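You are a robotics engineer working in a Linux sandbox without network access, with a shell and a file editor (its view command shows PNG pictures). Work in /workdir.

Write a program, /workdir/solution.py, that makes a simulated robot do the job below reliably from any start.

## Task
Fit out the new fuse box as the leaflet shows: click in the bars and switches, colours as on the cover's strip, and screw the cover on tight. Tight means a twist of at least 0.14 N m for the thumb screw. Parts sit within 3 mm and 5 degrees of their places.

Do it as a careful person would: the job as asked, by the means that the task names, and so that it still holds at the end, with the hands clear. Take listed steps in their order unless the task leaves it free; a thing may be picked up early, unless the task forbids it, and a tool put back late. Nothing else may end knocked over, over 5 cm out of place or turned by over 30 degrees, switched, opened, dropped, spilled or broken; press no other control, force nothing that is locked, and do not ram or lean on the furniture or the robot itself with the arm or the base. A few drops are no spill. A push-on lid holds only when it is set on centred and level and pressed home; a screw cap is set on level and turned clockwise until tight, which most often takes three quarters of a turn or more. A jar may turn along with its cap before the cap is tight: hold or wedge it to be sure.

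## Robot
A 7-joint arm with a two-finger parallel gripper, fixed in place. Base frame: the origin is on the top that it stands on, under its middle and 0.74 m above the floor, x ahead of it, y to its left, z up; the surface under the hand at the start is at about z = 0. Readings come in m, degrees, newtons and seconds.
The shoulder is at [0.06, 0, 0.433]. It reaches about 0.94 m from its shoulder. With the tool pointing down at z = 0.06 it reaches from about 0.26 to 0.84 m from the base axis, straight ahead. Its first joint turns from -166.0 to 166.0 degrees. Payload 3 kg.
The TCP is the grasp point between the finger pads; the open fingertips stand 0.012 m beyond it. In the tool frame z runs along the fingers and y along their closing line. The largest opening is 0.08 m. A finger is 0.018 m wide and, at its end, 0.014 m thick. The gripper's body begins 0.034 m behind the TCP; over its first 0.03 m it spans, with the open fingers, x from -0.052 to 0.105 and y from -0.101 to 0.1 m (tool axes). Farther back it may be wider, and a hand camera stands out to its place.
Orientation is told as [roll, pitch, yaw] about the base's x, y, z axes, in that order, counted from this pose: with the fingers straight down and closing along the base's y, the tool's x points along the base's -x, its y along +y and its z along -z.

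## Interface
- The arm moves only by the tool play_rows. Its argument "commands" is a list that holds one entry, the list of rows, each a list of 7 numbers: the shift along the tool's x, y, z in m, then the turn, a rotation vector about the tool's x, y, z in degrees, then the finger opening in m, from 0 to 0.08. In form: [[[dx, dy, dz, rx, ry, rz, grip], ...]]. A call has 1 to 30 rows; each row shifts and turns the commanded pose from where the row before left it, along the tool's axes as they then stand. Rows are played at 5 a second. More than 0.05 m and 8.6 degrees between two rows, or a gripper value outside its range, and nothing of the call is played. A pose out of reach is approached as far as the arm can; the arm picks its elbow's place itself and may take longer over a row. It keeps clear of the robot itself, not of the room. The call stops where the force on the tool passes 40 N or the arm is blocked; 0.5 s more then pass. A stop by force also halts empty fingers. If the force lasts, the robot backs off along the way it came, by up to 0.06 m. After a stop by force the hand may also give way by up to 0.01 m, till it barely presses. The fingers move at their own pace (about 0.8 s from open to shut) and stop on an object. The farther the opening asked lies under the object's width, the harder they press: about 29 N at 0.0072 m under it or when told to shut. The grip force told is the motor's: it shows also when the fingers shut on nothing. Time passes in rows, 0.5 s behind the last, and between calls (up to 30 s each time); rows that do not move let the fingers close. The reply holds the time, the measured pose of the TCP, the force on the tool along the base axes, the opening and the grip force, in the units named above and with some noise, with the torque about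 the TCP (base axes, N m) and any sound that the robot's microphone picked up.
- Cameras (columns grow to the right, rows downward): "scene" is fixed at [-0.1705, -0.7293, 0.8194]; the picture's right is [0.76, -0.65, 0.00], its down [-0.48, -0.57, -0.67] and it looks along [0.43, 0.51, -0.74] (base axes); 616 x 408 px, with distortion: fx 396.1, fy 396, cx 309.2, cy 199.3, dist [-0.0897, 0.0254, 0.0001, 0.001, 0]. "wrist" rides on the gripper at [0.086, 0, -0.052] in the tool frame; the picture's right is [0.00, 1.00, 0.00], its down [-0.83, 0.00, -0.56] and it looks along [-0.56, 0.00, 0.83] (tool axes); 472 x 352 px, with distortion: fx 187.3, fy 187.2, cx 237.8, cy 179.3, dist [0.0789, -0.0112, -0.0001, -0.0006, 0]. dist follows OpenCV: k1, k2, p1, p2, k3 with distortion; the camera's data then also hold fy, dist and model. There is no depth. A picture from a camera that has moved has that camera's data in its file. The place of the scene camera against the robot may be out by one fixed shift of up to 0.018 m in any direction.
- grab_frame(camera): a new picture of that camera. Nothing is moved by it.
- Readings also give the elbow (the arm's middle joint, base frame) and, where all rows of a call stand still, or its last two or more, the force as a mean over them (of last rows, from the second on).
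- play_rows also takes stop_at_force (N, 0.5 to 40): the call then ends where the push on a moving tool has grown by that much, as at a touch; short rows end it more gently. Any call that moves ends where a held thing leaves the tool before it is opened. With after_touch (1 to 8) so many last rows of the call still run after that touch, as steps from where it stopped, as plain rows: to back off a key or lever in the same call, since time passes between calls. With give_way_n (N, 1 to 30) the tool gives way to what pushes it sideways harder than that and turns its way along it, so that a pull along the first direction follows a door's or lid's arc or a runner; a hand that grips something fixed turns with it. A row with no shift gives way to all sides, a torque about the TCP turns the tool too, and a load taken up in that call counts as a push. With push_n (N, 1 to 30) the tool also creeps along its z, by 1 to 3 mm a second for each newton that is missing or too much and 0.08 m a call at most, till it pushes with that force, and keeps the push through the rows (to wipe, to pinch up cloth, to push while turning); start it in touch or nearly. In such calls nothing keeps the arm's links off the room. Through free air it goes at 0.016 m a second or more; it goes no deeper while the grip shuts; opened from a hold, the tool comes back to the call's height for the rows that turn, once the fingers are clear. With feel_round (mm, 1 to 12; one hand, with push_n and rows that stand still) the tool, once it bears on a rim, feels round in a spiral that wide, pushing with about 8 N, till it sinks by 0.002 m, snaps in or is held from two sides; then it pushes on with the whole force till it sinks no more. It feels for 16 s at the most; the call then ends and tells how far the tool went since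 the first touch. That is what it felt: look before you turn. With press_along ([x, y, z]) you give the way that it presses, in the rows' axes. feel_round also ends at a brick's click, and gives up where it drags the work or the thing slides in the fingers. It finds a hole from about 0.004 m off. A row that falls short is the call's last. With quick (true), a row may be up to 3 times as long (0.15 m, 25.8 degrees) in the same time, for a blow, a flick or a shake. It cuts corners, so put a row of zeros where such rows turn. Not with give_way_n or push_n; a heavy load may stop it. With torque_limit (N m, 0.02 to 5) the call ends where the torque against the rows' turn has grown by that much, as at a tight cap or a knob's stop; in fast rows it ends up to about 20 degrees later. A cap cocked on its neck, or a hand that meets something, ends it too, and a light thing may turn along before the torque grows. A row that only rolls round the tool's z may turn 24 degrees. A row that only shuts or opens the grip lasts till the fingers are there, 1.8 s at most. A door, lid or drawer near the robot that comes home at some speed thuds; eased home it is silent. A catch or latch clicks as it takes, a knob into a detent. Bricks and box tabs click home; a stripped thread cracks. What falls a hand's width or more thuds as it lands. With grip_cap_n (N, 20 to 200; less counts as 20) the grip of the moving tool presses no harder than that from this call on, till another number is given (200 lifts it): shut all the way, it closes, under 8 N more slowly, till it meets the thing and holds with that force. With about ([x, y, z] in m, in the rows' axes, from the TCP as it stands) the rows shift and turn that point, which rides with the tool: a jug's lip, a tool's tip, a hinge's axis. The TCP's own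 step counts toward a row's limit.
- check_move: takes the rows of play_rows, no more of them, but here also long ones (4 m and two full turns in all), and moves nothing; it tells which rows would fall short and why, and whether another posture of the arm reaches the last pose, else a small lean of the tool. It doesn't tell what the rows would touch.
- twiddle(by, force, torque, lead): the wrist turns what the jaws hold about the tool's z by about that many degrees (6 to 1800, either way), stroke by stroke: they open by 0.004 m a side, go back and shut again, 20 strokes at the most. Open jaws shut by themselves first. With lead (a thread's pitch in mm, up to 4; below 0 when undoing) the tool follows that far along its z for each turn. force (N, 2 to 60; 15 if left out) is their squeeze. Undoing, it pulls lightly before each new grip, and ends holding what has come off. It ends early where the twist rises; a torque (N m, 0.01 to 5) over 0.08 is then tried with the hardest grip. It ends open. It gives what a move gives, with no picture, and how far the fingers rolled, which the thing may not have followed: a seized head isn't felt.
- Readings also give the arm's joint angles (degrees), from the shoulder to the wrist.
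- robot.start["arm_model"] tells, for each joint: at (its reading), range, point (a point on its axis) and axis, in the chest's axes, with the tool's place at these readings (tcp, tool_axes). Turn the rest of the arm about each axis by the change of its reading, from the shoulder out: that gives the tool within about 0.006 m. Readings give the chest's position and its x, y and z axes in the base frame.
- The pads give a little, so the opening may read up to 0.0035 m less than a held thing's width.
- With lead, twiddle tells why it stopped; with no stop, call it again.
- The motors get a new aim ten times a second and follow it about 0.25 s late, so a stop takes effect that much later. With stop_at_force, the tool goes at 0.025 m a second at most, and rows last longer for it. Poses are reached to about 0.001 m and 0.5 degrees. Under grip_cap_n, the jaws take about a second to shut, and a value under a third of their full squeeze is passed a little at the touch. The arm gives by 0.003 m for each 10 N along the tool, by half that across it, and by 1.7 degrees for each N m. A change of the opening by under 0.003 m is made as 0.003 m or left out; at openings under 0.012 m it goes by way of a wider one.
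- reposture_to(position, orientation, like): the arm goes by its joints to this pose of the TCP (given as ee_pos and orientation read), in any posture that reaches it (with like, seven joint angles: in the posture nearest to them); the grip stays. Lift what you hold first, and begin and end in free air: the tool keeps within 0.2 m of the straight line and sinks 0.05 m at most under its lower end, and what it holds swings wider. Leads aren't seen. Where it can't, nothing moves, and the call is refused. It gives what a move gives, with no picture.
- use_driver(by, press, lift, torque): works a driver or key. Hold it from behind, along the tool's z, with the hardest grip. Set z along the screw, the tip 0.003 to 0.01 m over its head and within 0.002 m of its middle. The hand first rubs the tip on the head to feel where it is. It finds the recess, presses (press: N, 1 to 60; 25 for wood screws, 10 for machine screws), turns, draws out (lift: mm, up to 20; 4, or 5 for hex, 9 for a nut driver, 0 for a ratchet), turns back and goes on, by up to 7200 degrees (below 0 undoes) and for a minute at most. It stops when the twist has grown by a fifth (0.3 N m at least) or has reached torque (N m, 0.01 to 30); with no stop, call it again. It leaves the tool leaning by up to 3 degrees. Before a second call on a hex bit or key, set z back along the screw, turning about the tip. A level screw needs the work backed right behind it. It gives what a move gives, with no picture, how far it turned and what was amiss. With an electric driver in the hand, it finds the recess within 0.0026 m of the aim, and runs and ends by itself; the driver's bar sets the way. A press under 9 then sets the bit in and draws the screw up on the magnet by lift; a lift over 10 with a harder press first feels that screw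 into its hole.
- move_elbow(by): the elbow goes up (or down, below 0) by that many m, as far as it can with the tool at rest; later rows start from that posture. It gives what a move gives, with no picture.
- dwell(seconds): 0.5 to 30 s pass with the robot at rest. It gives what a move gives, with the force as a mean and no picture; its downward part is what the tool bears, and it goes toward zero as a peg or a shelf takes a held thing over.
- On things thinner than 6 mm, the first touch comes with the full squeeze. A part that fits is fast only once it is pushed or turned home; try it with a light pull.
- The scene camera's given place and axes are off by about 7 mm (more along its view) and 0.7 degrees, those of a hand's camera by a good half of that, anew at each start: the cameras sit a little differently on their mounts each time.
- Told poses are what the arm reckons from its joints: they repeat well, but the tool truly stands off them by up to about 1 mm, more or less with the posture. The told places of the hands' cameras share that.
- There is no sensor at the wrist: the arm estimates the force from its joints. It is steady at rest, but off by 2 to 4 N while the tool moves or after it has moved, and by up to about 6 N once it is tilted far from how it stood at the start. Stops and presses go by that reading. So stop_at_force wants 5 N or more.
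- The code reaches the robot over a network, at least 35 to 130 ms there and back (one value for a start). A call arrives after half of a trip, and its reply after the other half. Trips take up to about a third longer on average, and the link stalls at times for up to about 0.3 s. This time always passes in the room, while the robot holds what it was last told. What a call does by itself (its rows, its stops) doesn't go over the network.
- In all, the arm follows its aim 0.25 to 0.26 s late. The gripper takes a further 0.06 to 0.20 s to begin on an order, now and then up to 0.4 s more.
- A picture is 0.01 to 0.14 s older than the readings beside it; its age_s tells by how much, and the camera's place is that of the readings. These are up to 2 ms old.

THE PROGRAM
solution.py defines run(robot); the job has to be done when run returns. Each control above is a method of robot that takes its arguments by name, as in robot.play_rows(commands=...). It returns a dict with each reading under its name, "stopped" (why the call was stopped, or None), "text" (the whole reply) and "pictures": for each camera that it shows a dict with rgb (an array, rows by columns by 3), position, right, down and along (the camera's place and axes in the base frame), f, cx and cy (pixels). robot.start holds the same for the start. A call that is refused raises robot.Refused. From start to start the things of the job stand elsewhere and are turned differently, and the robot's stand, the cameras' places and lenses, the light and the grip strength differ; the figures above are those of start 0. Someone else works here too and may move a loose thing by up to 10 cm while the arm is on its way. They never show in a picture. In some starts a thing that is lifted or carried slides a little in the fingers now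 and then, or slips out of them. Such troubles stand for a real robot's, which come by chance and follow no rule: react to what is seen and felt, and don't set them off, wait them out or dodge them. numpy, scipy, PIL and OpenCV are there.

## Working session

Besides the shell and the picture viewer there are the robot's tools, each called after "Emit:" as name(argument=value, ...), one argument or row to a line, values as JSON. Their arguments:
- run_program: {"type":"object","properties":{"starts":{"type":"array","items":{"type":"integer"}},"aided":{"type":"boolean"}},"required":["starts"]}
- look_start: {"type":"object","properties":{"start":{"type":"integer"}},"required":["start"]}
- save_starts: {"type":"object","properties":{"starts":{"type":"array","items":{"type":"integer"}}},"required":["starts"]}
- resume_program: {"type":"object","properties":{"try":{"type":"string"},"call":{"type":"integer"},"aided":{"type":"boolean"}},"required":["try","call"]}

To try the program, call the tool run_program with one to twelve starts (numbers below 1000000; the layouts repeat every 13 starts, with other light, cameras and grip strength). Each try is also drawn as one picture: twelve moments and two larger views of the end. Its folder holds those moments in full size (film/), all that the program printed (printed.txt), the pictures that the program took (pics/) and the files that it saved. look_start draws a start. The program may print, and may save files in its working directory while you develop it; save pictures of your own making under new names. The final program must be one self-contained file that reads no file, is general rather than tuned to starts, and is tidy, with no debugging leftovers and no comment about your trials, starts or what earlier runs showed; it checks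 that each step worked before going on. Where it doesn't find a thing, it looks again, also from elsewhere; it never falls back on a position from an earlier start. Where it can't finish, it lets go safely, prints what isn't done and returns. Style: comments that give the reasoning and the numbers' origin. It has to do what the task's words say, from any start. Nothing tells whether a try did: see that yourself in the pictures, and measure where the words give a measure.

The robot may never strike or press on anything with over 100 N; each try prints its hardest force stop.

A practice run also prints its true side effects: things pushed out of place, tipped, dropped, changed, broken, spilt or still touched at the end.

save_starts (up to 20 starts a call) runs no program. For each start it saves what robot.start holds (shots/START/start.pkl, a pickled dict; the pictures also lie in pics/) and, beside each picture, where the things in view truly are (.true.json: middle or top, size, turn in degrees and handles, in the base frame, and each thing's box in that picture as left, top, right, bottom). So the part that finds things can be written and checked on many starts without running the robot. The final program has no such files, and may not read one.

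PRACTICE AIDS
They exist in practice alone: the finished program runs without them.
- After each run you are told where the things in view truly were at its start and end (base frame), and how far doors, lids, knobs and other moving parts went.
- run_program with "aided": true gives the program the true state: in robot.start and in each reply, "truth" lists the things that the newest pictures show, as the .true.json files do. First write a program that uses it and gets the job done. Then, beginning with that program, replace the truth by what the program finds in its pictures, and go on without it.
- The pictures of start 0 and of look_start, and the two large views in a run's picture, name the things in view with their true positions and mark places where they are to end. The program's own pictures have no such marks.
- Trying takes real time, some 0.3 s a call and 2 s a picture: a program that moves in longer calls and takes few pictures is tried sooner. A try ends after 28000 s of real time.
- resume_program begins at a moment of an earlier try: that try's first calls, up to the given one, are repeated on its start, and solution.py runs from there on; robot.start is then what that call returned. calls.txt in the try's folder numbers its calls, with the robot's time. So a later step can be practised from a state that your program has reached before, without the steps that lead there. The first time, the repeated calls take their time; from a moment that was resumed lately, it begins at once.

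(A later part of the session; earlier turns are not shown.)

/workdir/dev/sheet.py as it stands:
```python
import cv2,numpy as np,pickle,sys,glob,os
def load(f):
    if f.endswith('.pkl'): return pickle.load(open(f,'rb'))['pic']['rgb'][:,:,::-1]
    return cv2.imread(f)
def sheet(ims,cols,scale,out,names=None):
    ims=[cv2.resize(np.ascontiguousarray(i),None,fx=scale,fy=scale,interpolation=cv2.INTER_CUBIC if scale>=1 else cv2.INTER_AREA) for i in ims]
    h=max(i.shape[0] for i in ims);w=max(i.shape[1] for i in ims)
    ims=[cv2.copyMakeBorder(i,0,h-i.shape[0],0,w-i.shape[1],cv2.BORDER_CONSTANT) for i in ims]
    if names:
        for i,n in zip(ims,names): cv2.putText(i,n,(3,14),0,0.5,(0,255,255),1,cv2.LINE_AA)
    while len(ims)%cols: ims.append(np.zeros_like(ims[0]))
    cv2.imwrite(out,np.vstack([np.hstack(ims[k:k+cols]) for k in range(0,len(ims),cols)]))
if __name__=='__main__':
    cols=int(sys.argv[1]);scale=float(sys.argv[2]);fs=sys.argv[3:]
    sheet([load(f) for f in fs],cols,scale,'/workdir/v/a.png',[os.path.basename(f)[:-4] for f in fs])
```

```bash
cd /workdir && cat src/f_plan.py src/g_hands.py
```

```text
# ------------------------------------------------------------------ planning

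# The tool's pose in the thing's frame, the thing's width there, and the opening to come with.
Grip = collections.namedtuple('Grip', 'pose width opening')
# The toggles of fitted switches and the stand's plate reach up to 100.
CLEAR_Z = 108.0
BARS = ('neutral bar', 'earth bar')

# How each part is held to be fitted: TCP, width, and the opening at which it is let go in the box.
# A switch is held by its nose, a little to its free side, so that the fingers pass the last one's nose.
# The busbar's body lies too near the rail for a finger, so it is held by its middle pin.
FITTING = {**dict.fromkeys((NARROW, WIDE), ((-2.5, 0, 58), 45, 54)), **dict.fromkeys(BARS, ((0, 0, 22), 12, 17)),
           'busbar': ((0, 0, 29), 1.2, 5), 'cover': ((0, HANDLE_Y, 47), 10, 15), SCREW: ((0, 0, 32), 21.4, 28)}
# All pairs of faces by which a thing can be moved: their middle, the closing line's turn from y, their distance.
PINCHES = {
    **{name: [(0, 0, 53, 0, 45)] + [(0, y, z, 90, width) for y, z in ((0, 50), (0, 30), (-25, 28), (25, 28))]
       for name, width in ((NARROW, 17.7), (WIDE, 35.7))},
    **dict.fromkeys(BARS, [(x, 0, 10, 0, 12) for x in (0, -28, 28)] + [(0, 0, 23, 90, 74.4)]),
    'busbar': [(x, 0, 21, 0, 1.2) for x in (0, -18, 18)],
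    'cover': [(x, HANDLE_Y, 43, 0, 10) for x in (0, -35, 35)] + [(x, 54.2, 28, 0, 61.6) for x in (0, -70, 70)]
    + [(x, 0, 28, 90, 41) for x in (-129.5, 129.5)],
    'box': [(x, y, 38, 0, 3) for x in range(-120, 121, 30) for y in (-83.5, 83.5)]
    + [(x, 0, 69, across, 15) for x in (-POST_X, POST_X) for across in (0, 90)]}


def hand(tool, opening):
    return [Thing('fingers', finger_shape(round(opening)), tool), Thing('palm', PALM, tool)]


def fitting_grips(thing):
    point, width, least = FITTING[thing.name]
    return [Grip(tool_pose(*point, yaw), width, opening) for yaw in range(0, 360, 30 if thing.name == SCREW else 180)
            for opening in (width + 16, least)]


def pinches(thing):
    """All grips from above, leaning about the closing line by up to 35 degrees."""
    grips = [Grip(shift(*point) @ turn(z=across) @ turn(y=lean) @ FINGERS_DOWN @ turn(z=flip), width, min(width + 14, 80))
             for *point, across, width in PINCHES[thing.name] for lean in range(-180, 180, 10) for flip in (0, 180)]
    return [grip for grip in grips if (thing.pose @ grip.pose)[2, 2] < -.82]


def backed_off(thing, grips):
    """The grips, each drawn back along the fingers as far as the thing itself and the table require."""
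    for grip in grips:
        for back in (0, 4, 8, 12):
            parts = hand(thing.pose @ grip.pose @ shift(z=-back), grip.opening)
            if lowest(parts) > 1.5 and room(parts, [thing], 3) > 1.5:
                yield grip._replace(pose=grip.pose @ shift(z=-back))
                break


def raised(tool, opening, load=None):
    """The tool's pose lifted until hand and load (given in the tool's frame) clear all that lies on the bench."""
    parts = hand(tool, opening) + ([load.at(tool @ load.pose)] if load else [])
    return shift(z=max(0, CLEAR_Z - lowest(parts))) @ tool


def leeway(thing, grip, others, lifted=True):
    """With how much to spare (about mm, up to 20) the hand gets down to this grip and up again."""
    tool, load = thing.pose @ grip.pose, thing.at(inverse(grip.pose)) if lifted else None
    top = raised(tool, grip.opening, load)
    spare = min(ease(tool), ease(top), 20)
    if spare > 0:
        fingers, palm = hand(tool, grip.opening)
        # The arm keeps its hand some 25 mm from its own stand.
        spare = min(spare, 4 * room([fingers], others, 5), 10 * lowest([fingers, palm]), 2 * (room([palm], others, 12) - 2),
                    gap(palm, STAND, 45) - 25)
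    if spare > 0 and lifted:
        overhanging = [other for other in others if other.name in ('stand', 'leaflet')]
        spare = min(spare, 2 * room([thing.at(shift(z=z) @ thing.pose) for z in (0, 50, 100)], overhanging, 12) - 4)
    return spare


def seat_leeway(thing, grip, seat, tall):
    """The same at the thing's seat; a screw may go in at any turn."""
    turns = (yaw_of(grip.pose @ FINGERS_DOWN) + flip for flip in (0, 180)) if thing.name == SCREW else (0,)
    return max(leeway(thing.at(seat @ turn(z=-yaw)), grip, tall) for yaw in turns)


def direct_grips(thing, seat, others, tall):
    """The grips that both take a part from where it lies and fit it, the roomiest first, each with its leeway."""
    rated = [(leeway(thing, grip, others), grip) for grip in fitting_grips(thing) if thing.pose[2, 2] > .96]
    rated = [(min(spare, 10 + seat_leeway(thing, grip, seat, tall)), grip) for spare, grip in rated if spare > 3]
    return sorted((pair for pair in rated if pair[0] > 3), key=lambda pair: -pair[0] - ease(thing.pose @ pair[1].pose) / 1000
                  - pair[1].opening / 10)


def route(start, goal, opening, load, tall):
    """Poses from start up, across and down to goal, clear of the stand and the leaflet; None if there are none."""
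    first, last = raised(start, opening, load), raised(goal, opening, load)
    middle = (to_polar(first) + to_polar(last)) / 2
    least_ease = min(0, ease(first) - 1)

    def clear(tool):
        parts = hand(tool, opening) + ([load.at(tool @ load.pose)] if load else [])
        return ease(tool) > least_ease and lowest(parts) > CLEAR_Z - 4 and room(parts, tall, 6) > 4

    for rise, radius in itertools.product((0, 50, 130, 200), (max(middle[1], 300), 340, 400, 290)):
        between = from_polar([middle[0], radius, max(first[2, 3], last[2, 3]) + rise, *middle[3:]])
        across = arc(first, between) + arc(between, last)
        if all(map(clear, across)):
            # Repeated poses keep the lagging arm from cutting the corners.
            return straight(start, first) + [first] + across + [last] + straight(last, goal)
    return None


def free_spots(thing, others, table, yaw):
    """The thing standing upright on the table with room round it, the nearest places first."""
    points = square_grid(thing.middle, 22, 30, 0).reshape(-1, 3)[:, :2]
    for point in points[np.argsort(np.linalg.norm(points - thing.middle[:2], axis=1))]:
        if 280 < np.linalg.norm(point - SHOULDER[:2]) < 720:
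            for extra in (0, 30, -30, 60, -60, 90):
                placed = thing.at(upright(*point, yaw + extra))
                if table.bears(placed) and room([placed], others, 16) > 15:
                    yield placed


def sweep(thing, legs):
    """The thing at steps along a slide."""
    ends = np.cumsum(legs, 0)
    return [thing.at(shift(*end - leg * share) @ thing.pose) for leg, end in zip(legs, ends) for share in (.75, .5, .25, 0)]


def drag_grips(thing, leg, others):
    """Grips to slide a thing by. A pull through its middle, from the leading side, doesn't turn it."""
    def awkwardness(grip):
        tool = thing.pose @ grip.pose
        lever = tool[:3, 3] - thing.middle
        return abs(np.cross(lever, unit(leg))[2]) - .3 * lever @ unit(leg) + 100 * (1 + tool[2, 2]) - min(ease(tool), 60) / 4

    for grip in backed_off(thing, sorted(pinches(thing), key=awkwardness)):
        if all(leeway(moved, grip, others, False) > 2 for moved in (thing, *sweep(thing, [leg])[::-2])):
            yield grip


def slides(thing, merit, fixed, loose, table):
    """Ways to slide a large thing over the table, the best first: one or two legs, and the parts in their way."""
    step = 20 * thing.pose[:3, :2] * [[1], [1], [0]]
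    # Keep 25 mm from what has to stay and 12 mm from other parts, or at least come no nearer.
    margins = {other: min(25 if other in fixed else 12, gap(thing, other) - 1) for other in fixed + loose}

    @functools.cache
    def meets(cell):
        moved = thing.at(shift(*step @ cell) @ thing.pose)
        return {other for other, margin in margins.items() if gap(moved, other, margin + 1) < margin}

    ways = []
    for goal in itertools.product(range(-11, 12), repeat=2):
        moved = thing.at(shift(*step @ goal) @ thing.pose)
        if table.bears(moved) and meets(goal).isdisjoint(fixed) and (worth := merit(moved.pose)) > 0:
            for via in {(0, 0), (goal[0], 0), (0, goal[1])}:
                cells = np.r_[np.linspace((0, 0), via, 12), np.linspace(via, goal, 12)].round().astype(int)
                met = set().union(*(meets(tuple(cell)) for cell in cells))
                legs = [step @ leg for leg in (via, np.subtract(goal, via)) if np.any(leg)]
                if legs and met.isdisjoint(fixed):
                    bother = sum(6 if other.name in (NARROW, WIDE) else 2 for other in met)
                    ways.append((worth - bother - sum(2 + .03 * np.linalg.norm(leg) for leg in legs), legs, met))
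    for _, legs, met in sorted(ways, key=lambda way: -way[0])[:25]:
        starts = [thing, sweep(thing, legs)[3]]
        if all(next(drag_grips(start, leg, [o for o in fixed + loose if o not in met]), None) for start, leg in zip(starts, legs)):
            yield legs, sorted(met, key=lambda other: -other.shape.radius)


def bar_seat(name):
    return shift(*BAR_SEATS[name][:2], FLOOR)


# The places in the box that bound all the work on it.
KEY_SEATS = [*((name, bar_seat(name)) for name in BAR_SEATS), *((NARROW, shift(x, 0, ON_RAIL)) for x in (-99, 0, 99)),
             ('cover', shift(z=RIM)), *((SCREW, shift(x, 0, POST_TOP)) for x in (-POST_X, POST_X))]


def box_merit(pose, tall):
    """How well the arm reaches all over a box at this pose, from the height of travel as well."""
    worst = 25
    for name, seat in KEY_SEATS:
        point, _, opening = FITTING[name]
        tool = max((pose @ seat @ tool_pose(*point, yaw) for yaw in (0, 180)), key=ease)
        worst = min(worst, ease(tool), ease(shift(z=CLEAR_Z - seat[2, 3]) @ tool))
        if worst > 0:
            worst = min(worst, 4 * (room(hand(tool, opening), tall, 14) - 4))
    return worst


# ------------------------------------------------------------------ looking, gripping, moving

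# How a part can come to rest after a fall, besides standing.
TUMBLES = {
    **dict.fromkeys((NARROW, WIDE), [turn(y=90), turn(y=-90), turn(x=90), turn(x=-90)]),
    **dict.fromkeys(BAR_SEATS, [turn(x=90)]), SCREW: [turn(x=180), turn(x=66)], 'cover': []}
# How far a held thing may be off in the fingers: it can slide between the pads and swing about their line.
IN_HAND = (4, 1, 5, 1, 8, 1)


def resting(model, tumble):
    """The model tumbled over, with its middle above the origin and its lowest point on the table."""
    tumbled = model.at(tumble)
    return model.at(shift(*-tumbled.middle[:2], -tumbled.bounds[0][2]) @ tumble)


class Worker:
    """The arm, its camera and what they know of the bench."""

    def __init__(self, robot):
        self.arm, self.bench, self.table = Arm(robot), Bench(), None
        self.eye = Eye(inverse(self.arm.pose) @ camera_pose(robot.start['pictures']['wrist']))
        # The thing in the fingers, and how it is held.
        self.held = self.grip = None

    # ---------------------------------------------------------- moving

    @property
    def load(self):
        return self.held.at(inverse(self.grip.pose)) if self.held else None

    def check_hold(self):
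        """Keep track of the held thing; the pads give by up to 3.5 mm, more means that it is gone."""
        if self.held:
            self.held.pose = self.arm.pose @ self.load.pose
            if abs(self.arm.width - self.grip.width) > min(3.6, .6 * self.grip.width):
                thing, self.held = self.held, None
                thing.lost = True
                raise Trouble(f'the {thing.name} is not in the fingers')

    def move(self, goal, step=45.0, **options):
        reached = self.arm.go(goal, step, **options)
        self.check_hold()
        return reached

    def feel_to(self, goal):
        """Go slowly and stop at a touch; the force reading is up to 4 N off while the arm moves."""
        return self.move(goal, 4.0, stop_at_force=9)

    def travel(self, goal, opening=None, then=()):
        """Go to a pose over the top of everything. False, with no move, if that or what follows is out of reach."""
        arm = self.arm
        poses = route(arm.aim, goal, self.grip.width if self.held else opening, self.load, self.bench.tall)
        if not poses or not arm.can(poses + list(then)):
            return False
        if not self.held:
            arm.grip = float(opening)
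        reached = arm.play(poses)
        self.check_hold()
        if not reached:
            raise Trouble('the arm was stopped on its way')
        return True

    def rise(self):
        top = raised(self.arm.aim, self.arm.width, self.load)
        self.move(top, 20.0)

    # ---------------------------------------------------------- looking

    def photo(self):
        return Photo(self.arm.robot.grab_frame(camera='wrist')['pictures']['wrist'], self.eye, self.arm.width)

    def look_at(self, point, spin=0.0, distance=280.0):
        """A photo of a point from about this distance, or None."""
        outward = unit((point - SHOULDER) * (1, 1, 0))
        tool = tool_pose(0, 0, 0, math.degrees(math.atan2(outward[1], outward[0])) + spin)
        # Aim with the upper half of the picture; the fingers hide some of the lower.
        ray = (tool @ self.eye.mount)[:3, :3] @ unit(np.array((0, -.15, 1)))
        tool[:3, 3] = point - distance * ray - carry(tool, self.eye.mount[:3, 3])
        for out, up in sorted(itertools.product(range(-300, 301, 30), (0, 60, 120)), key=lambda step: math.hypot(*step)):
            goal = shift(*outward[:2] * out, up) @ tool
            if ease(goal) > 35 and room(hand(goal, 0), self.bench.tall) > 25 and self.travel(goal, 0):
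                return self.photo()
        return None

    def views(self, centre, reach, distance=280.0):
        """Photos that cover the table round centre, the nearest first, each with the point that it is aimed at."""
        points = square_grid(centre, 4, .75 * distance, 0).reshape(-1, 3)
        offsets = np.linalg.norm(points - points[len(points) // 2], axis=1)
        for count, index in enumerate(np.argsort(offsets, kind='stable')):
            point = points[index]
            wanted = self.table.bears(MODELS[SCREW].at(shift(*point))) if self.table and count else point[0] > -100
            if offsets[index] <= reach and wanted and 150 < np.linalg.norm((point - SHOULDER)[:2]) < 950:
                if photo := self.look_at(point, 90.0 * (count % 2), distance):
                    yield point, photo

    def survey(self):
        """Find the kit, and how the camera truly sits on the hand."""
        arm, bench, photos = self.arm, self.bench, []
        arm.grip = 0.0
        # Steep and slanting views in turn, all from higher than the leaflet stands.
        ring = [from_polar([azimuth, 380, 330, 0, 5, 0] if k % 2 else [azimuth, 420, 340, 0, 25, 0])
                for k, azimuth in enumerate(range(-70, 99, 21))]
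        for pose in ring if to_polar(arm.pose)[0] < 14 else ring[::-1]:
            arm.play(arc(arm.aim, pose))
            photos.append(self.photo())
        bench.discover(['box'], photos)
        for point, photo in self.views((400, 0), 450, 480.0) if bench.missing(['box']) else ():
            photos.append(photo)
            bench.discover(['box'], photos[-3:], point, 300)
            if not bench.missing(['box']):
                break
        if bench.missing(['box']):
            raise Trouble('the box is nowhere to be seen')
        fit(bench.things, photos, [STAND], radii=(8, 5, 3, 2, 2, 2), calibrate=True)
        self.eye.calibrated = True
        bench.discover(['leaflet', 'cover'], photos, bench.box.middle, 480)
        # Only views with the hand turned tell a shift of the camera from a shift of the box.
        for spin, distance in ((90, 230), (170, 280), (90, 300), (-70, 260)):
            if photo := self.look_at(bench.box.middle, spin, distance + 150 * bool(bench.missing(['leaflet']))):
                photos.append(photo)
                fit(bench.named('box', 'cover'), photos, bench.tall, radii=(9, 6, 4, 3, 2, 2), calibrate=True)
        for leaflet in bench.named('leaflet'):
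            bench.refresh(leaflet, photos)
        bench.discover(KIT, photos, bench.box.middle, 620)
        self.table = Table(bench.things, photos)
        self.complete(KIT, photos)
        self.table = Table(bench.things, photos)

    def complete(self, names, photos=None):
        """Look closer, all over the table, for the things of these kinds that are still missing."""
        bench, photos = self.bench, [] if photos is None else photos
        for point, photo in self.views(bench.box.middle, 650) if bench.missing(names) else ():
            photos.append(photo)
            bench.discover(names, photos[-1:] + photos[-3:-1], point, 190)
            if not bench.missing(names):
                break

    def find_again(self, thing):
        """Search for a thing that is not where it was: round its old place first, then ever farther."""
        thing.lost, old = True, thing.middle * (1, 1, 0)
        large = thing.shape.radius > 120
        models = [resting(thing, tumble) for tumble in [np.eye(4), *TUMBLES.get(thing.name, ())]]
        for point, photo in self.views(old, 650, 380.0 if large else 280.0):
            found = [pair for model in models for pair in candidates(model, [photo], self.bench.but(thing), point, 170, 3)]
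            if found:
                thing.pose, thing.lost, thing.colours = max(found, key=lambda pair: pair[0])[1].pose, False, []
                self.bench.note_colour(thing, [photo])
                return
        raise Trouble(f'the {thing.name} is nowhere to be seen')

    def check_round(self, thing, photo):
        """Measure a thing and its neighbours anew; those that have gone are marked as lost."""
        for other in [thing] + self.bench.but(thing, self.held, *self.bench.tall)[1:]:
            if other is thing or gap(other, thing, 121) < 120:
                seen = self.bench.refresh(other, [photo])
                other.lost = seen is False or (other is thing and not seen)

    # ---------------------------------------------------------- gripping

    def grasp(self, thing, grips, then=lambda grip: (), suits=lambda: True):
        """Take a thing by the first of the grips that the arm can do, with what is to follow."""
        arm = self.arm
        for grip in itertools.islice(grips, 8):
            tool = thing.pose @ grip.pose
            if self.travel(raised(tool, grip.opening), grip.opening, [tool, *then(grip)]):
                break
        else:
            raise Trouble(f'no grip on the {thing.name} is within reach')
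        self.check_round(thing, self.photo())
        planned, tool = tool, thing.pose @ grip.pose
        if thing.lost or not suits() or max(apart(planned, tool)) > 12 or leeway(thing, grip, self.bench.but(thing), False) < 0:
            raise Trouble(f'the {thing.name} is not as it seemed')
        self.move(raised(tool, grip.opening))
        if not self.feel_to(tool):
            raise Trouble(f'the fingers met something on the way down to the {thing.name}')
        arm.open(0)
        self.held, self.grip = thing, grip._replace(pose=inverse(thing.pose) @ arm.pose)
        self.check_hold()

    def measure_hold(self, photo):
        """See how the held thing really sits between the fingers."""
        thing, tries = self.held, []
        for slid, swung in ((0, 0), (6, 0), (0, 10), (0, -10)):
            seen = thing.at(photo.tool @ shift(z=slid) @ turn(y=swung) @ self.load.pose)
            (share,), (count,) = fit([seen], [photo], self.bench.but(thing), IN_HAND, (8, 5, 3, 2, 2), frame=photo.tool)
            tries.append((share, seen.pose))
            if share > .7:
                break
        share, pose = max(tries, key=lambda one: one[0])
        if share > .4:
            thing.pose, self.grip = pose, self.grip._replace(pose=inverse(pose) @ photo.tool)

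    def release(self, opening):
        self.held = None
        self.arm.open(opening)
        self.rise()

    def put_down(self, placed):
        """Stand the held thing on the table as placed shows it. False if that is out of reach."""
        thing, tool = self.held, placed.pose @ self.grip.pose
        if not self.travel(raised(tool, self.grip.width, self.load), then=[tool]):
            return False
        self.measure_hold(self.photo())
        tool = placed.pose @ self.grip.pose
        self.move(raised(tool, self.grip.width, self.load))
        self.feel_to(shift(z=-1.5) @ tool)
        if thing.pose[2, 3] - placed.pose[2, 3] > 5:
            self.rise()
            raise Trouble(f'something is in the way of the {thing.name}')
        thing.pose = placed.pose
        self.release(self.grip.opening)
        return True

    def let_go(self):
        """Stand anything held on a free spot and lift the hand clear."""
        bench = self.bench
        if thing := self.held:
            self.rise()
            others = bench.but(thing)
            spots = (placed for placed in free_spots(thing, others, self.table, yaw_of(thing.pose))
                     if leeway(placed, self.grip, others) > 5)
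            if not any(self.put_down(placed) for placed in itertools.islice(spots, 10)):
                self.feel_to(shift(z=-lowest([thing]) - 1.5) @ self.arm.aim)
                self.release(self.grip.opening)
        else:
            self.rise()

    def set_aside(self, thing, seat, keep_out=()):
        """Carry a part to a free spot from which it can be fitted."""
        bench = self.bench
        others = bench.but(thing)
        later = others + list(keep_out)
        rated = [(leeway(thing, grip, others), grip) for grip in backed_off(thing, pinches(thing))]
        grips = [grip for spare, grip in sorted(rated, key=lambda pair: 40 * (thing.pose @ pair[1].pose)[2, 2] - pair[0]) if spare > 2]
        for placed in free_spots(thing, later, self.table, yaw_of(seat)) if grips else ():
            if any(spare > 14 for spare, _ in direct_grips(placed, seat, later, bench.tall)):
                if usable := [grip for grip in grips if leeway(placed, grip, others) > 5]:
                    self.grasp(thing, usable, lambda grip: [raised(pose @ grip.pose, grip.width, thing.at(inverse(grip.pose)))
                                                            for pose in (thing.pose, placed.pose)] + [placed.pose @ grip.pose])
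                    self.put_down(placed)
                    return
        raise Trouble(f'there is no way to move the {thing.name} to a free spot')

    def drag(self, thing, leg):
        """Slide a large thing over the table and see where it ends."""
        self.grasp(thing, drag_grips(thing, leg, self.bench.but(thing)), lambda grip: [shift(*leg) @ thing.pose @ grip.pose])
        # The box takes some 13 N to move; twice that means it has met something.
        self.move(shift(*leg) @ self.arm.aim, 10.0, stop_at_force=30)
        self.release(self.grip.opening)
        photos = [photo for photo in [self.look_at(thing.middle, 90, 300)] if photo]
        if photos:
            fit([thing], photos, self.bench.but(thing), radii=(16, 12, 8, 5, 3, 2))
        if not photos or not self.bench.refresh(thing, photos):
            self.find_again(thing)
```

```bash
cd /workdir && cat src/h_job.py dev/hook.py dev/lib.py dev/mk.py
```

```text
# ------------------------------------------------------------------ the job

class Job(Worker):
    """The leaflet's steps."""

    def __init__(self, robot):
        super().__init__(robot)
        self.slots, self.done = [], []

    def persist(self, action, tries=8):
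        """Repeat an action until it reports success; each trouble leaves the hand empty and clear."""
        reason = 'it did not come out right'
        for _ in range(tries):
            try:
                self.let_go()
                for thing in self.bench.things:
                    if thing.lost:
                        self.find_again(thing)
                if action():
                    return
            except Trouble as trouble:
                reason = str(trouble)
        raise Trouble(reason)

    def one(self, name):
        self.complete([name])
        if not self.bench.named(name):
            raise Trouble(f'the {name} is nowhere to be seen')
        return self.bench.named(name)[0]

    # ---------------------------------------------------------- getting ready

    def read_cover(self):
        cover = self.one('cover')
        # Two sides, since glare can wash the colours out.
        photos = [photo for spin in (0, 90) if (photo := self.look_at(carry(cover.pose, (0, STRIP_Y, COVER_TOP)), spin, 220))]
        cover.lost = not (photos and self.bench.refresh(cover, photos))
        self.slots = None if cover.lost else read_strip(cover, photos, self.bench.but(cover))
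        return bool(self.slots)

    def make_way(self, thing, seat, keep_out=()):
        """Move a part out of keep_out, to where it can be picked up for its seat."""
        bench = self.bench
        if thing.name != 'cover':
            return self.set_aside(thing, seat, keep_out)
        loose = bench.named(*BAR_SEATS, NARROW, WIDE)
        fixed = bench.but(thing, *loose)

        def merit(pose):
            clear = room([thing.at(pose)], keep_out, 16) > 15
            return max((spare for spare, _ in direct_grips(thing.at(pose), seat, fixed, bench.tall) if clear), default=0)

        self.slide(thing, merit, fixed, loose, keep_out)

    def slide(self, thing, merit, fixed, loose, keep_out=()):
        for legs, in_the_way in slides(thing, merit, fixed, loose, self.table):
            path = sweep(thing, legs)
            goal = (path[-1] if thing.name == 'box' else keep_out[-1] if keep_out else self.bench.box).pose
            for other in in_the_way:
                if room([other], path, 13) < 12:
                    seat = next(seat for name, seat in KEY_SEATS if name == other.name.replace(WIDE, NARROW))
                    self.make_way(other, goal @ seat, [*path, *keep_out])
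            ends = thing.middle + np.cumsum(legs, 0)
            for end in ends:
                self.drag(thing, (end - thing.middle) * (1, 1, 0))
            return
        raise Trouble(f'there is no room to slide the {thing.name}')

    def place_box(self):
        """Close to its base the arm can't hold its fingers straight down, so the box may have to be drawn out."""
        bench = self.bench
        if box_merit(bench.box.pose, bench.tall) > 10:
            return True
        loose = bench.named(*BAR_SEATS, NARROW, WIDE, 'cover')
        self.slide(bench.box, lambda pose: box_merit(pose, bench.tall), bench.but(bench.box, *loose), loose)
        return False

    # ---------------------------------------------------------- fitting

    def fetch(self, things, seat, suits=lambda thing: True):
        """Pick up the handiest of these parts. False if one had to be moved first."""
        bench = self.bench
        place = bench.box.pose @ seat
        if max(seat_leeway(things[0], grip, place, bench.tall) for grip in fitting_grips(things[0])) < 0:
            self.place_box()
            return False
        options = [(direct_grips(thing, place, bench.but(thing), bench.tall), thing) for thing in things]
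        grips, thing = max(options, key=lambda pair: (pair[0][0][0] if pair[0] else 0) - gap(pair[1], bench.box, 900) / 100)
        if not grips:
            self.make_way(thing, place)
            return False
        self.grasp(thing, (grip for _, grip in grips), lambda grip: [raised(thing.pose @ grip.pose, grip.width, thing.at(inverse(grip.pose)))],
                   lambda: suits(thing))
        return True

    def tool_for(self, seat, x=0.0, y=0.0, z=0.0):
        """The tool's pose that has the held part this far from its seat."""
        return self.bench.box.pose @ shift(x, y, z) @ seat @ self.grip.pose

    def measure(self):
        """Measure the held part and the box in one photo, so that the camera's own errors cancel."""
        photo, box = self.photo(), self.bench.box
        self.measure_hold(photo)
        if not self.bench.refresh(box, [photo]):
            box.lost = True
            self.rise()
            self.find_again(box)
            return False
        return True

    def bring(self, seat, x, z):
        """Carry the held part over the box and lower it to x and z from its seat."""
        for _ in range(4):
            near = self.tool_for(seat, x, z=z)
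            if not self.travel(raised(near, self.grip.width, self.load), then=[self.tool_for(seat)]):
                break
            if self.measure():
                near = self.tool_for(seat, x, z=z)
                self.move(raised(near, self.grip.width, self.load))
                if not self.feel_to(near):
                    self.rise()
                elif self.measure():
                    return
        raise Trouble(f'the {self.held.name} does not get to its place')

    def push_home(self, forces, **options):
        """Press with growing force until the part clicks."""
        for force in forces:
            self.arm.press(force, **options)
            if clicked := 'snap' in self.arm.heard:
                break
        self.arm.press(2, 3)
        self.check_hold()
        return clicked

    def leave(self, seat, shape=None):
        thing = self.held
        self.bench.join(thing, seat, shape)
        self.release(FITTING[thing.name][2])

    def fit_bar(self, name):
        seat = bar_seat(name)
        if not self.fetch([self.one(name)], seat):
            return False
        # The clips stand 4.5 mm over the floor.
        self.bring(seat, 0, 8)
        for x, y in ((0, 0), (.8, 0), (-.8, 0), (0, .8), (0, -.8)):
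            self.move(self.tool_for(seat, x, y, 7))
            self.arm.settle(self.tool_for(seat, x, y, 7))
            if self.push_home((10, 18, 27)):
                self.leave(seat)
                return True
        raise Trouble(f'the {name} does not click in')

    def switches_for(self, slot):
        """The loose switches of a slot's colour; all are matched to all open slots at once."""
        loose, slots = self.bench.named(NARROW, WIDE), [other for other in self.slots if other not in self.done]
        costs = [[hue_cost(thing.colours, colour) + 9 * ((thing.name == WIDE) != (modules == 2)) for colour, modules, _ in slots]
                 for thing in loose]
        return [loose[a] for a, b in zip(*linear_sum_assignment(np.reshape(costs, (-1, len(slots)))))
                if slots[b][0] == slot[0] and costs[a][b] < 9]

    def fit_switch(self, slot):
        colour, modules, x = slot
        if not self.switches_for(slot):
            self.complete([NARROW, WIDE])
        if not self.switches_for(slot):
            raise Trouble(f'no {colour} switch is to be seen')
        seat = shift(x, 0, ON_RAIL)
        if not self.fetch(self.switches_for(slot), seat, lambda thing: thing in self.switches_for(slot)):
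            return False
        # The row has 0.3 mm of play per switch. Each comes down 2 mm clear of the last and moves up to it
        # above the rail's end stops, which stand 18 mm over the seat. Crowding them a little leaves the last one room.
        self.bring(seat, -2, 23)
        crowd = .6 * (1 - x / 108) / 2
        for extra in (0, -.8, .8):
            self.move(self.tool_for(seat, crowd + extra, z=22), 2.0)
            self.feel_to(self.tool_for(seat, crowd + extra, z=7))
            if self.push_home((10, 18, 27)):
                found = (inverse(self.bench.box.pose) @ self.held.pose)[0, 3]
                self.leave(shift(np.clip(found, x - 1, x + 1), 0, ON_RAIL), breaker_shape(modules, colour))
                self.done.append(slot)
                return True
        raise Trouble(f'the {colour} switch does not click in')

    def fit_cover(self):
        seat = shift(z=RIM)
        if not self.fetch([self.one('cover')], seat):
            return False
        # The window meets the switches' noses 16 mm over the seat, with 1 mm of play all round.
        self.bring(seat, 0, 21)
        for x, y in ((0, 0), (0, 1), (0, -1), (1, 0), (-1, 0)):
            self.move(self.tool_for(seat, x, y, 19))
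            self.arm.settle(self.tool_for(seat, x, y, 19))
            self.feel_to(self.tool_for(seat, x, y, -1))
            if self.held.pose[2, 3] < RIM + 3:
                self.leave(seat)
                return True
        raise Trouble('the cover does not go down')

    def steps(self):
        yield 'reading the cover', self.read_cover
        yield 'bringing the box within reach', self.place_box
        for name in BAR_SEATS:
            yield f'the {name}', functools.partial(self.fit_bar, name)
        # The leaflet has the wide switches first, then the row from their end on.
        for slot in sorted(self.slots, key=lambda slot: (-slot[1], -slot[2])):
            yield f'the {slot[0]} switch', functools.partial(self.fit_switch, slot)
        yield 'the cover', self.fit_cover


def run(robot):
    job, step = Job(robot), 'finding the kit'
    try:
        job.survey()
        for step, action in job.steps():
            job.persist(action)
    except Trouble as trouble:
        print(f'Not done: {step} and all after it, because {trouble}.')
        job.let_go()

# ================= development hook =================
import pickle,time,traceback,sys
np.set_printoptions(precision=1,suppress=True,linewidth=200)
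_LOG=open('log.txt','w');_D=[0];_N=[0];_P=[0];_J=[None];_T0=time.process_time()
def log(*a): print(f'{_N[0]:4d} '+' '*_D[0],*a,file=_LOG,flush=True)
def _f(x):
    if isinstance(x,Thing): return f'{x.name}@{twist(x.pose).round(1)}'
    if isinstance(x,np.ndarray): return str(twist(x).round(1)) if x.shape==(4,4) else str(x.round(1))
    if isinstance(x,(list,tuple)): return '['+','.join(_f(v) for v in x[:3])+']'
    if isinstance(x,float): return f'{x:.2f}'
    return '' if callable(x) or hasattr(x,'__next__') or isinstance(x,(Photo,dict)) else str(x)
def _wrap(cls,name,after=None):
    f=getattr(cls,name)
    def g(self,*a,**k):
        log(name,*map(_f,a));_D[0]+=1
        try:
            r=f(self,*a,**k)
            if after: after(self,r,*a)
            return r
        except Trouble as t:
            if not hasattr(t,'told'): t.told=1;log('TROUBLE',t)
            raise
        finally: _D[0]-=1
    setattr(cls,name,g)
def _state(job):
    return dict(things=[(t.name,t.shape.prisms,t.pose,t.colours,t.lost) for t in job.bench.things],wanted=job.bench.wanted,fix=job.eye.fix,mount=job.eye.mount,
      table=job.table and (job.table.grid,job.table.mask),slots=job.slots,done=job.done,call=_N[0],aim=job.arm.aim,pose=job.arm.pose,grip=job.arm.grip,
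      held=job.held and job.bench.things.index(job.held),hold=job.grip and tuple(job.grip))
def _restore(job,s):
    job.bench.things=[]
    for n,p,T,c,l in s['things']:
        t=Thing(n,Shape(p),T);t.colours,t.lost=c,l;job.bench.things.append(t)
    job.bench.wanted=s['wanted'];job.eye.fix=s['fix'];job.eye.mount=s['mount'];job.eye.calibrated=True;job.slots=s['slots'];job.done=s['done']
    job.table=Table.__new__(Table);job.table.grid,job.table.mask=s['table'];job.arm.grip=s['grip']
    job.held=None if s['held'] is None else job.bench.things[s['held']];job.grip=s['hold'] and Grip(*s['hold'])
class _Spy:
    def __init__(s,r): s.r=r;s.start=r.start;s.Refused=r.Refused
    def __getattr__(s,n):
        def g(**k):
            r=getattr(s.r,n)(**k);_N[0]+=1
            o={a:b for a,b in k.items() if a not in('commands','press_along')}
            if n=='grab_frame':
                _P[0]+=1
                if _J[0].table: pickle.dump(dict(pic=dict(r['pictures']['wrist']),pose=_J[0].arm.pose,width=_J[0].arm.width,state={**_state(_J[0]),'table':None,'things':[(*t[:3],[],t[4]) for t in _state(_J[0])['things']]}),open(f'p{_N[0]:04d}.pkl','wb'))
                else: pickle.dump(dict(pic=dict(r['pictures']['wrist']),pose=_J[0].arm.pose,width=_J[0].arm.width),open(f'p{_N[0]:04d}.pkl','wb'))
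                log('photo')
            elif n=='check_move':
                if 'fall short' in r['text']: log('CHECK',r['text'][:260].replace('\n',' '))
            elif o or r['stopped'] or r.get('heard') or n!='play_rows':
                log('>',n[:7],o,np.array(r['ee_pos'])*1000,'F',r['ft_force'],'w',round(r['width']*1000,1),'STOP '+str(r['stopped'])[:110] if r['stopped'] else '','HEARD '+str(r['heard']) if r.get('heard') else '',r['text'][:400] if n=='twiddle' or 'feel_round' in k else '')
            return r
        return g
def _things(job,*_):
    log('fix',_f(job.eye.fix),'cpu',round(time.process_time()-_T0))
    for t in job.bench.things: log(_f(t),min(('blue','black','green','yellow','orange','red','purple'),key=lambda c:hue_cost(t.colours,c)) if t.colours else '')
_wrap(Job,'survey',_things)
for _n in 'complete set_aside drag put_down make_way fit_bar fit_switch fit_cover bring fit_screw'.split():
    if hasattr(Job,_n): _wrap(Job,_n)
_wrap(Job,'find_again',lambda j,r,t:log('found',_f(t)))
_wrap(Job,'read_cover',lambda j,r:log(j.slots and [s[0] for s in j.slots]))
_wrap(Job,'place_box',lambda j,r:log('merit',round(box_merit(j.bench.box.pose,j.bench.tall)),_f(j.bench.box)))
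_wrap(Job,'grasp',lambda j,r,*a:log('grip',_f(j.grip.pose@FINGERS_DOWN),'w',round(j.arm.width,1),'q',j.arm.reply['joint angles']))
_wrap(Job,'push_home',lambda j,r,*a:log('clicked' if r else 'NO CLICK',_f(inverse(j.bench.box.pose)@j.held.pose)))
_fit=fit;_last=[]
def fit(things,*a,**k):
    r=_fit(things,*a,**k);_last.append((round(float(r[0][0]),2),int(r[1][0])));return r
_refresh=Bench.refresh
def _r(self,t,ph):
    T=t.pose;_last.clear();r=_refresh(self,t,ph);d=apart(T,t.pose)
    if r is False or d[0]>2 or d[1]>2 or t.name=='box': log('refresh',t.name,r,_last,'moved',twist(inverse(T)@t.pose).round(1))
    return r
Bench.refresh=_r
_mh=Job.measure_hold
def _m(self,ph):
    T=self.grip.pose;_last.clear();_mh(self,ph);log('hold',_last,_f(self.grip.pose@FINGERS_DOWN))
Job.measure_hold=_m
_play=Arm.play
def _p(self,poses,**o):
    r=_play(self,poses,**o)
    if not r and not self.reply['stopped'] and 'push_n' not in o: log('SHORT',_f(poses[-1]),_f(self.pose),self.reply['joint angles'],self.reply['text'][:200].replace('\n',' '))
    return r
Arm.play=_p
_persist=Job.persist;_K=[0]
def _ps(self,action,*a):
    _K[0]+=1;pickle.dump(_state(self),open(f's{_K[0]:02d}.pkl','wb'));log('=== step',_K[0],'clock',self.arm.reply['clock'],'cpu',round(time.process_time()-_T0))
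    if _K[0]>STOP_AFTER: raise Trouble('dev stop')
    if _K[0]>=SKIP_TO: _persist(self,action,*a)
Job.persist=_ps
_init=Job.__init__
def _i(self,robot):
    _init(self,robot);_J[0]=self
    if STATE: s=pickle.loads(STATE);_restore(self,s);_N[0]=s['call']
Job.__init__=_i
_run=run
def run(robot):
    if STATE: Job.survey=lambda s:None
    try: _run(_Spy(robot))
    except Exception: log(traceback.format_exc());print(traceback.format_exc()[-600:])
    log('END photos',_P[0],'cpu',round(time.process_time()-_T0),'clock',_J[0].arm.reply['clock'])
"""offline helpers: exec the sources, load saved photos and truth"""
import glob,pickle,json,sys,time,os
_src=''.join(open(f).read() for f in sorted(glob.glob('/workdir/src/[a-z]_*.py')))
open('/tmp/sol_dev.py','w').write(_src)
exec(compile(_src,'/tmp/sol_dev.py','exec'))
np.set_printoptions(precision=2,suppress=True,linewidth=170)
MOUNT=np.eye(4);MOUNT[:3,:3]=Rotation.from_matrix(np.array([[0,1,0],[-.827,0,-.5622],[-.5622,0,.827]]).T).as_matrix();MOUNT[:3,3]=86.5,0,-52
def load(files,eye=None):
    out=[]
    for f in files:
        d=pickle.load(open(f,'rb'))
        if 'pose' not in d:
            d['pose']=shift(*np.array(d['ee'])*1000);d['pose'][:3,:3]=Rotation.from_euler('xyz',d['ori'],degrees=True).as_matrix();d['pose']=d['pose']@FINGERS_DOWN;d['width']*=1000
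        if eye is None: eye=Eye(inverse(d['pose'])@camera_pose(d['pic']))
        p=Photo(d['pic'],eye,d['width']);p.name=f.split('/')[-1][:-4];p.d=d;out.append(p)
    return out
def truth(n):
    out=[]
    for t in json.load(open(f'/workdir/shots/{n%13}/pics/000_scene.true.json'))['things']:
        T=upright(t['centre'][0]*1000,t['centre'][1]*1000,t['yaw']);nm=t['name']
        if nm=='back box': out.append(Thing('box',box_shape(),T))
        elif nm=='front cover': out.append(Thing('cover',cover_shape(),T))
        elif nm=='busbar': out.append(Thing(nm,busbar_shape(),T))
        elif nm.endswith(' bar'): out.append(Thing(nm,bar_shape(BAR_SEATS[nm][3]),T))
        elif nm=='thumb screw':
            if not any(o.name==RACK for o in out): out+= [Thing(RACK,rack_shape(),T@shift(25)),Thing(SCREW,screw_shape(),T@shift(0,0,8)),Thing(SCREW,screw_shape(),T@shift(50,0,8))]
        elif nm=='screw rack': pass
        else:
            c={'mains':'red','trip':'purple'}.get(nm.split()[0],nm.split()[0])
            out.append(MODELS[WIDE if c in('red','purple') else NARROW].at(T));out[-1].colour=c
    return out
def draw(photo,things,sc=3,crop=None,at=None,others=()):
    im=cv2.resize(np.ascontiguousarray((photo.image[:,:,::-1]*215).clip(0,255).astype(np.uint8)),None,fx=sc,fy=sc,interpolation=cv2.INTER_CUBIC)
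    for t in things:
        o=Outline(photo,t,[x for x in (*things,*others) if x is not t],spacing=2)
        if not len(o.points): continue
        o.match(2);uv=photo.project(carry(t.pose,o.points))
        for q,s,f,off in zip((uv+.5)*sc-.5,o.strong,o.found,o.offsets):
            cv2.circle(im,(int(q[0]*8),int(q[1]*8)),7,((0,255,0) if f and abs(off)<1 else (0,0,255)) if s else (255,200,0),-1,cv2.LINE_AA,3)
    if crop:
        c=photo.project(things[0].middle if at is None else np.array(at,float))*sc; im=cv2.getRectSubPix(im,(crop,crop) if np.isscalar(crop) else crop,(float(c[0]),float(c[1])))
    return im
from sheet import sheet
def show(ims,cols,scale=1,names=None): sheet(ims,cols,scale,'/workdir/v/a.png',names)
def pv(T): return np.r_[T[:3,3],yaw_of(T)].round(2)
def edge_report(thing,photos,others=(),least=12,thr=.25):
    sh=thing.shape;eid=np.cumsum(np.r_[0,np.diff(sh.ranks)!=1]);key={tuple(p.round(3))+tuple(t.round(2)):e for p,t,e in zip(sh.points,sh.tangents,eid)}
    rows={};bias=[]
    for ph in photos:
        o=Outline(ph,thing,others,spacing=2)
        if not len(o.points): continue
        o.match(3);m,a,_=o.equations()
        for i in np.nonzero(o.weights>.15)[0]:
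            rows.setdefault(key[tuple(o.points[i].round(3))+tuple(o.tangents[i].round(2))],[]).append((*a[i,:3],m[i],o.strong[i]))
            if o.strong[i]: bias.append(m[i]*np.sign(o.change[i].sum()))
    print('bias toward dark px',np.median(bias).round(3))
    for e,r in rows.items():
        r=np.array(r)
        if len(r)<least: continue
        d=np.zeros(3)
        for _ in range(8):
            w=1/(1+((r[:,3]+r[:,:3]@d)/.3)**2);d=-np.linalg.solve(r[:,:3].T@(r[:,:3]*w[:,None])+np.eye(3)*.3,r[:,:3].T@(w*r[:,3]))
        P=sh.points[eid==e]
        if np.linalg.norm(d)>thr: print(P.mean(0),'t',sh.tangents[eid==e][0].round(0),'n',len(r),'S' if r[:,4].mean()>.5 else '-','move',d,'fit',w.mean().round(2))
def state(f):
    """photo + bench as the program had them when it took that photo"""
    d=pickle.load(open(f,'rb'));s=d['state'];eye=Eye(s['mount']);eye.fix=s['fix'];eye.calibrated=True
    ph=load([f],eye)[0];b=Bench()
    for n,p,T,c,l in s['things']:
        t=Thing(n,Shape(p),T);t.lost=l;b.things.append(t)
    b.held=None if s['held'] is None else b.things[s['held']];b.grip=s['hold'] and Grip(*s['hold'])
    return ph,b
"""mk.py [final] | [stop=N] [state=runs/X/sNN.pkl] [extra=file]"""
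import sys,glob,pickle,os
os.chdir('/workdir')
o=dict(a.split('=') for a in sys.argv[1:] if '=' in a)
s=''.join(open(f).read() for f in sorted(glob.glob('src/[0a-z]_*.py')))
if 'final' not in sys.argv:
    if 'extra' in o: s+='\n'+open(o['extra']).read()
    st=None;k=0
    if 'state' in o:
        d=pickle.load(open(o['state'],'rb'));st=pickle.dumps(d);k=int(o['state'][-6:-4]);print('resume at call',d['call'])
    s+=f'\nSTOP_AFTER={o.get("stop",99)}\nSKIP_TO={k}\nSTATE={st!r}\n'+open('dev/hook.py').read()
open('solution.py','w').write(s);compile(s,'solution.py','exec')
```

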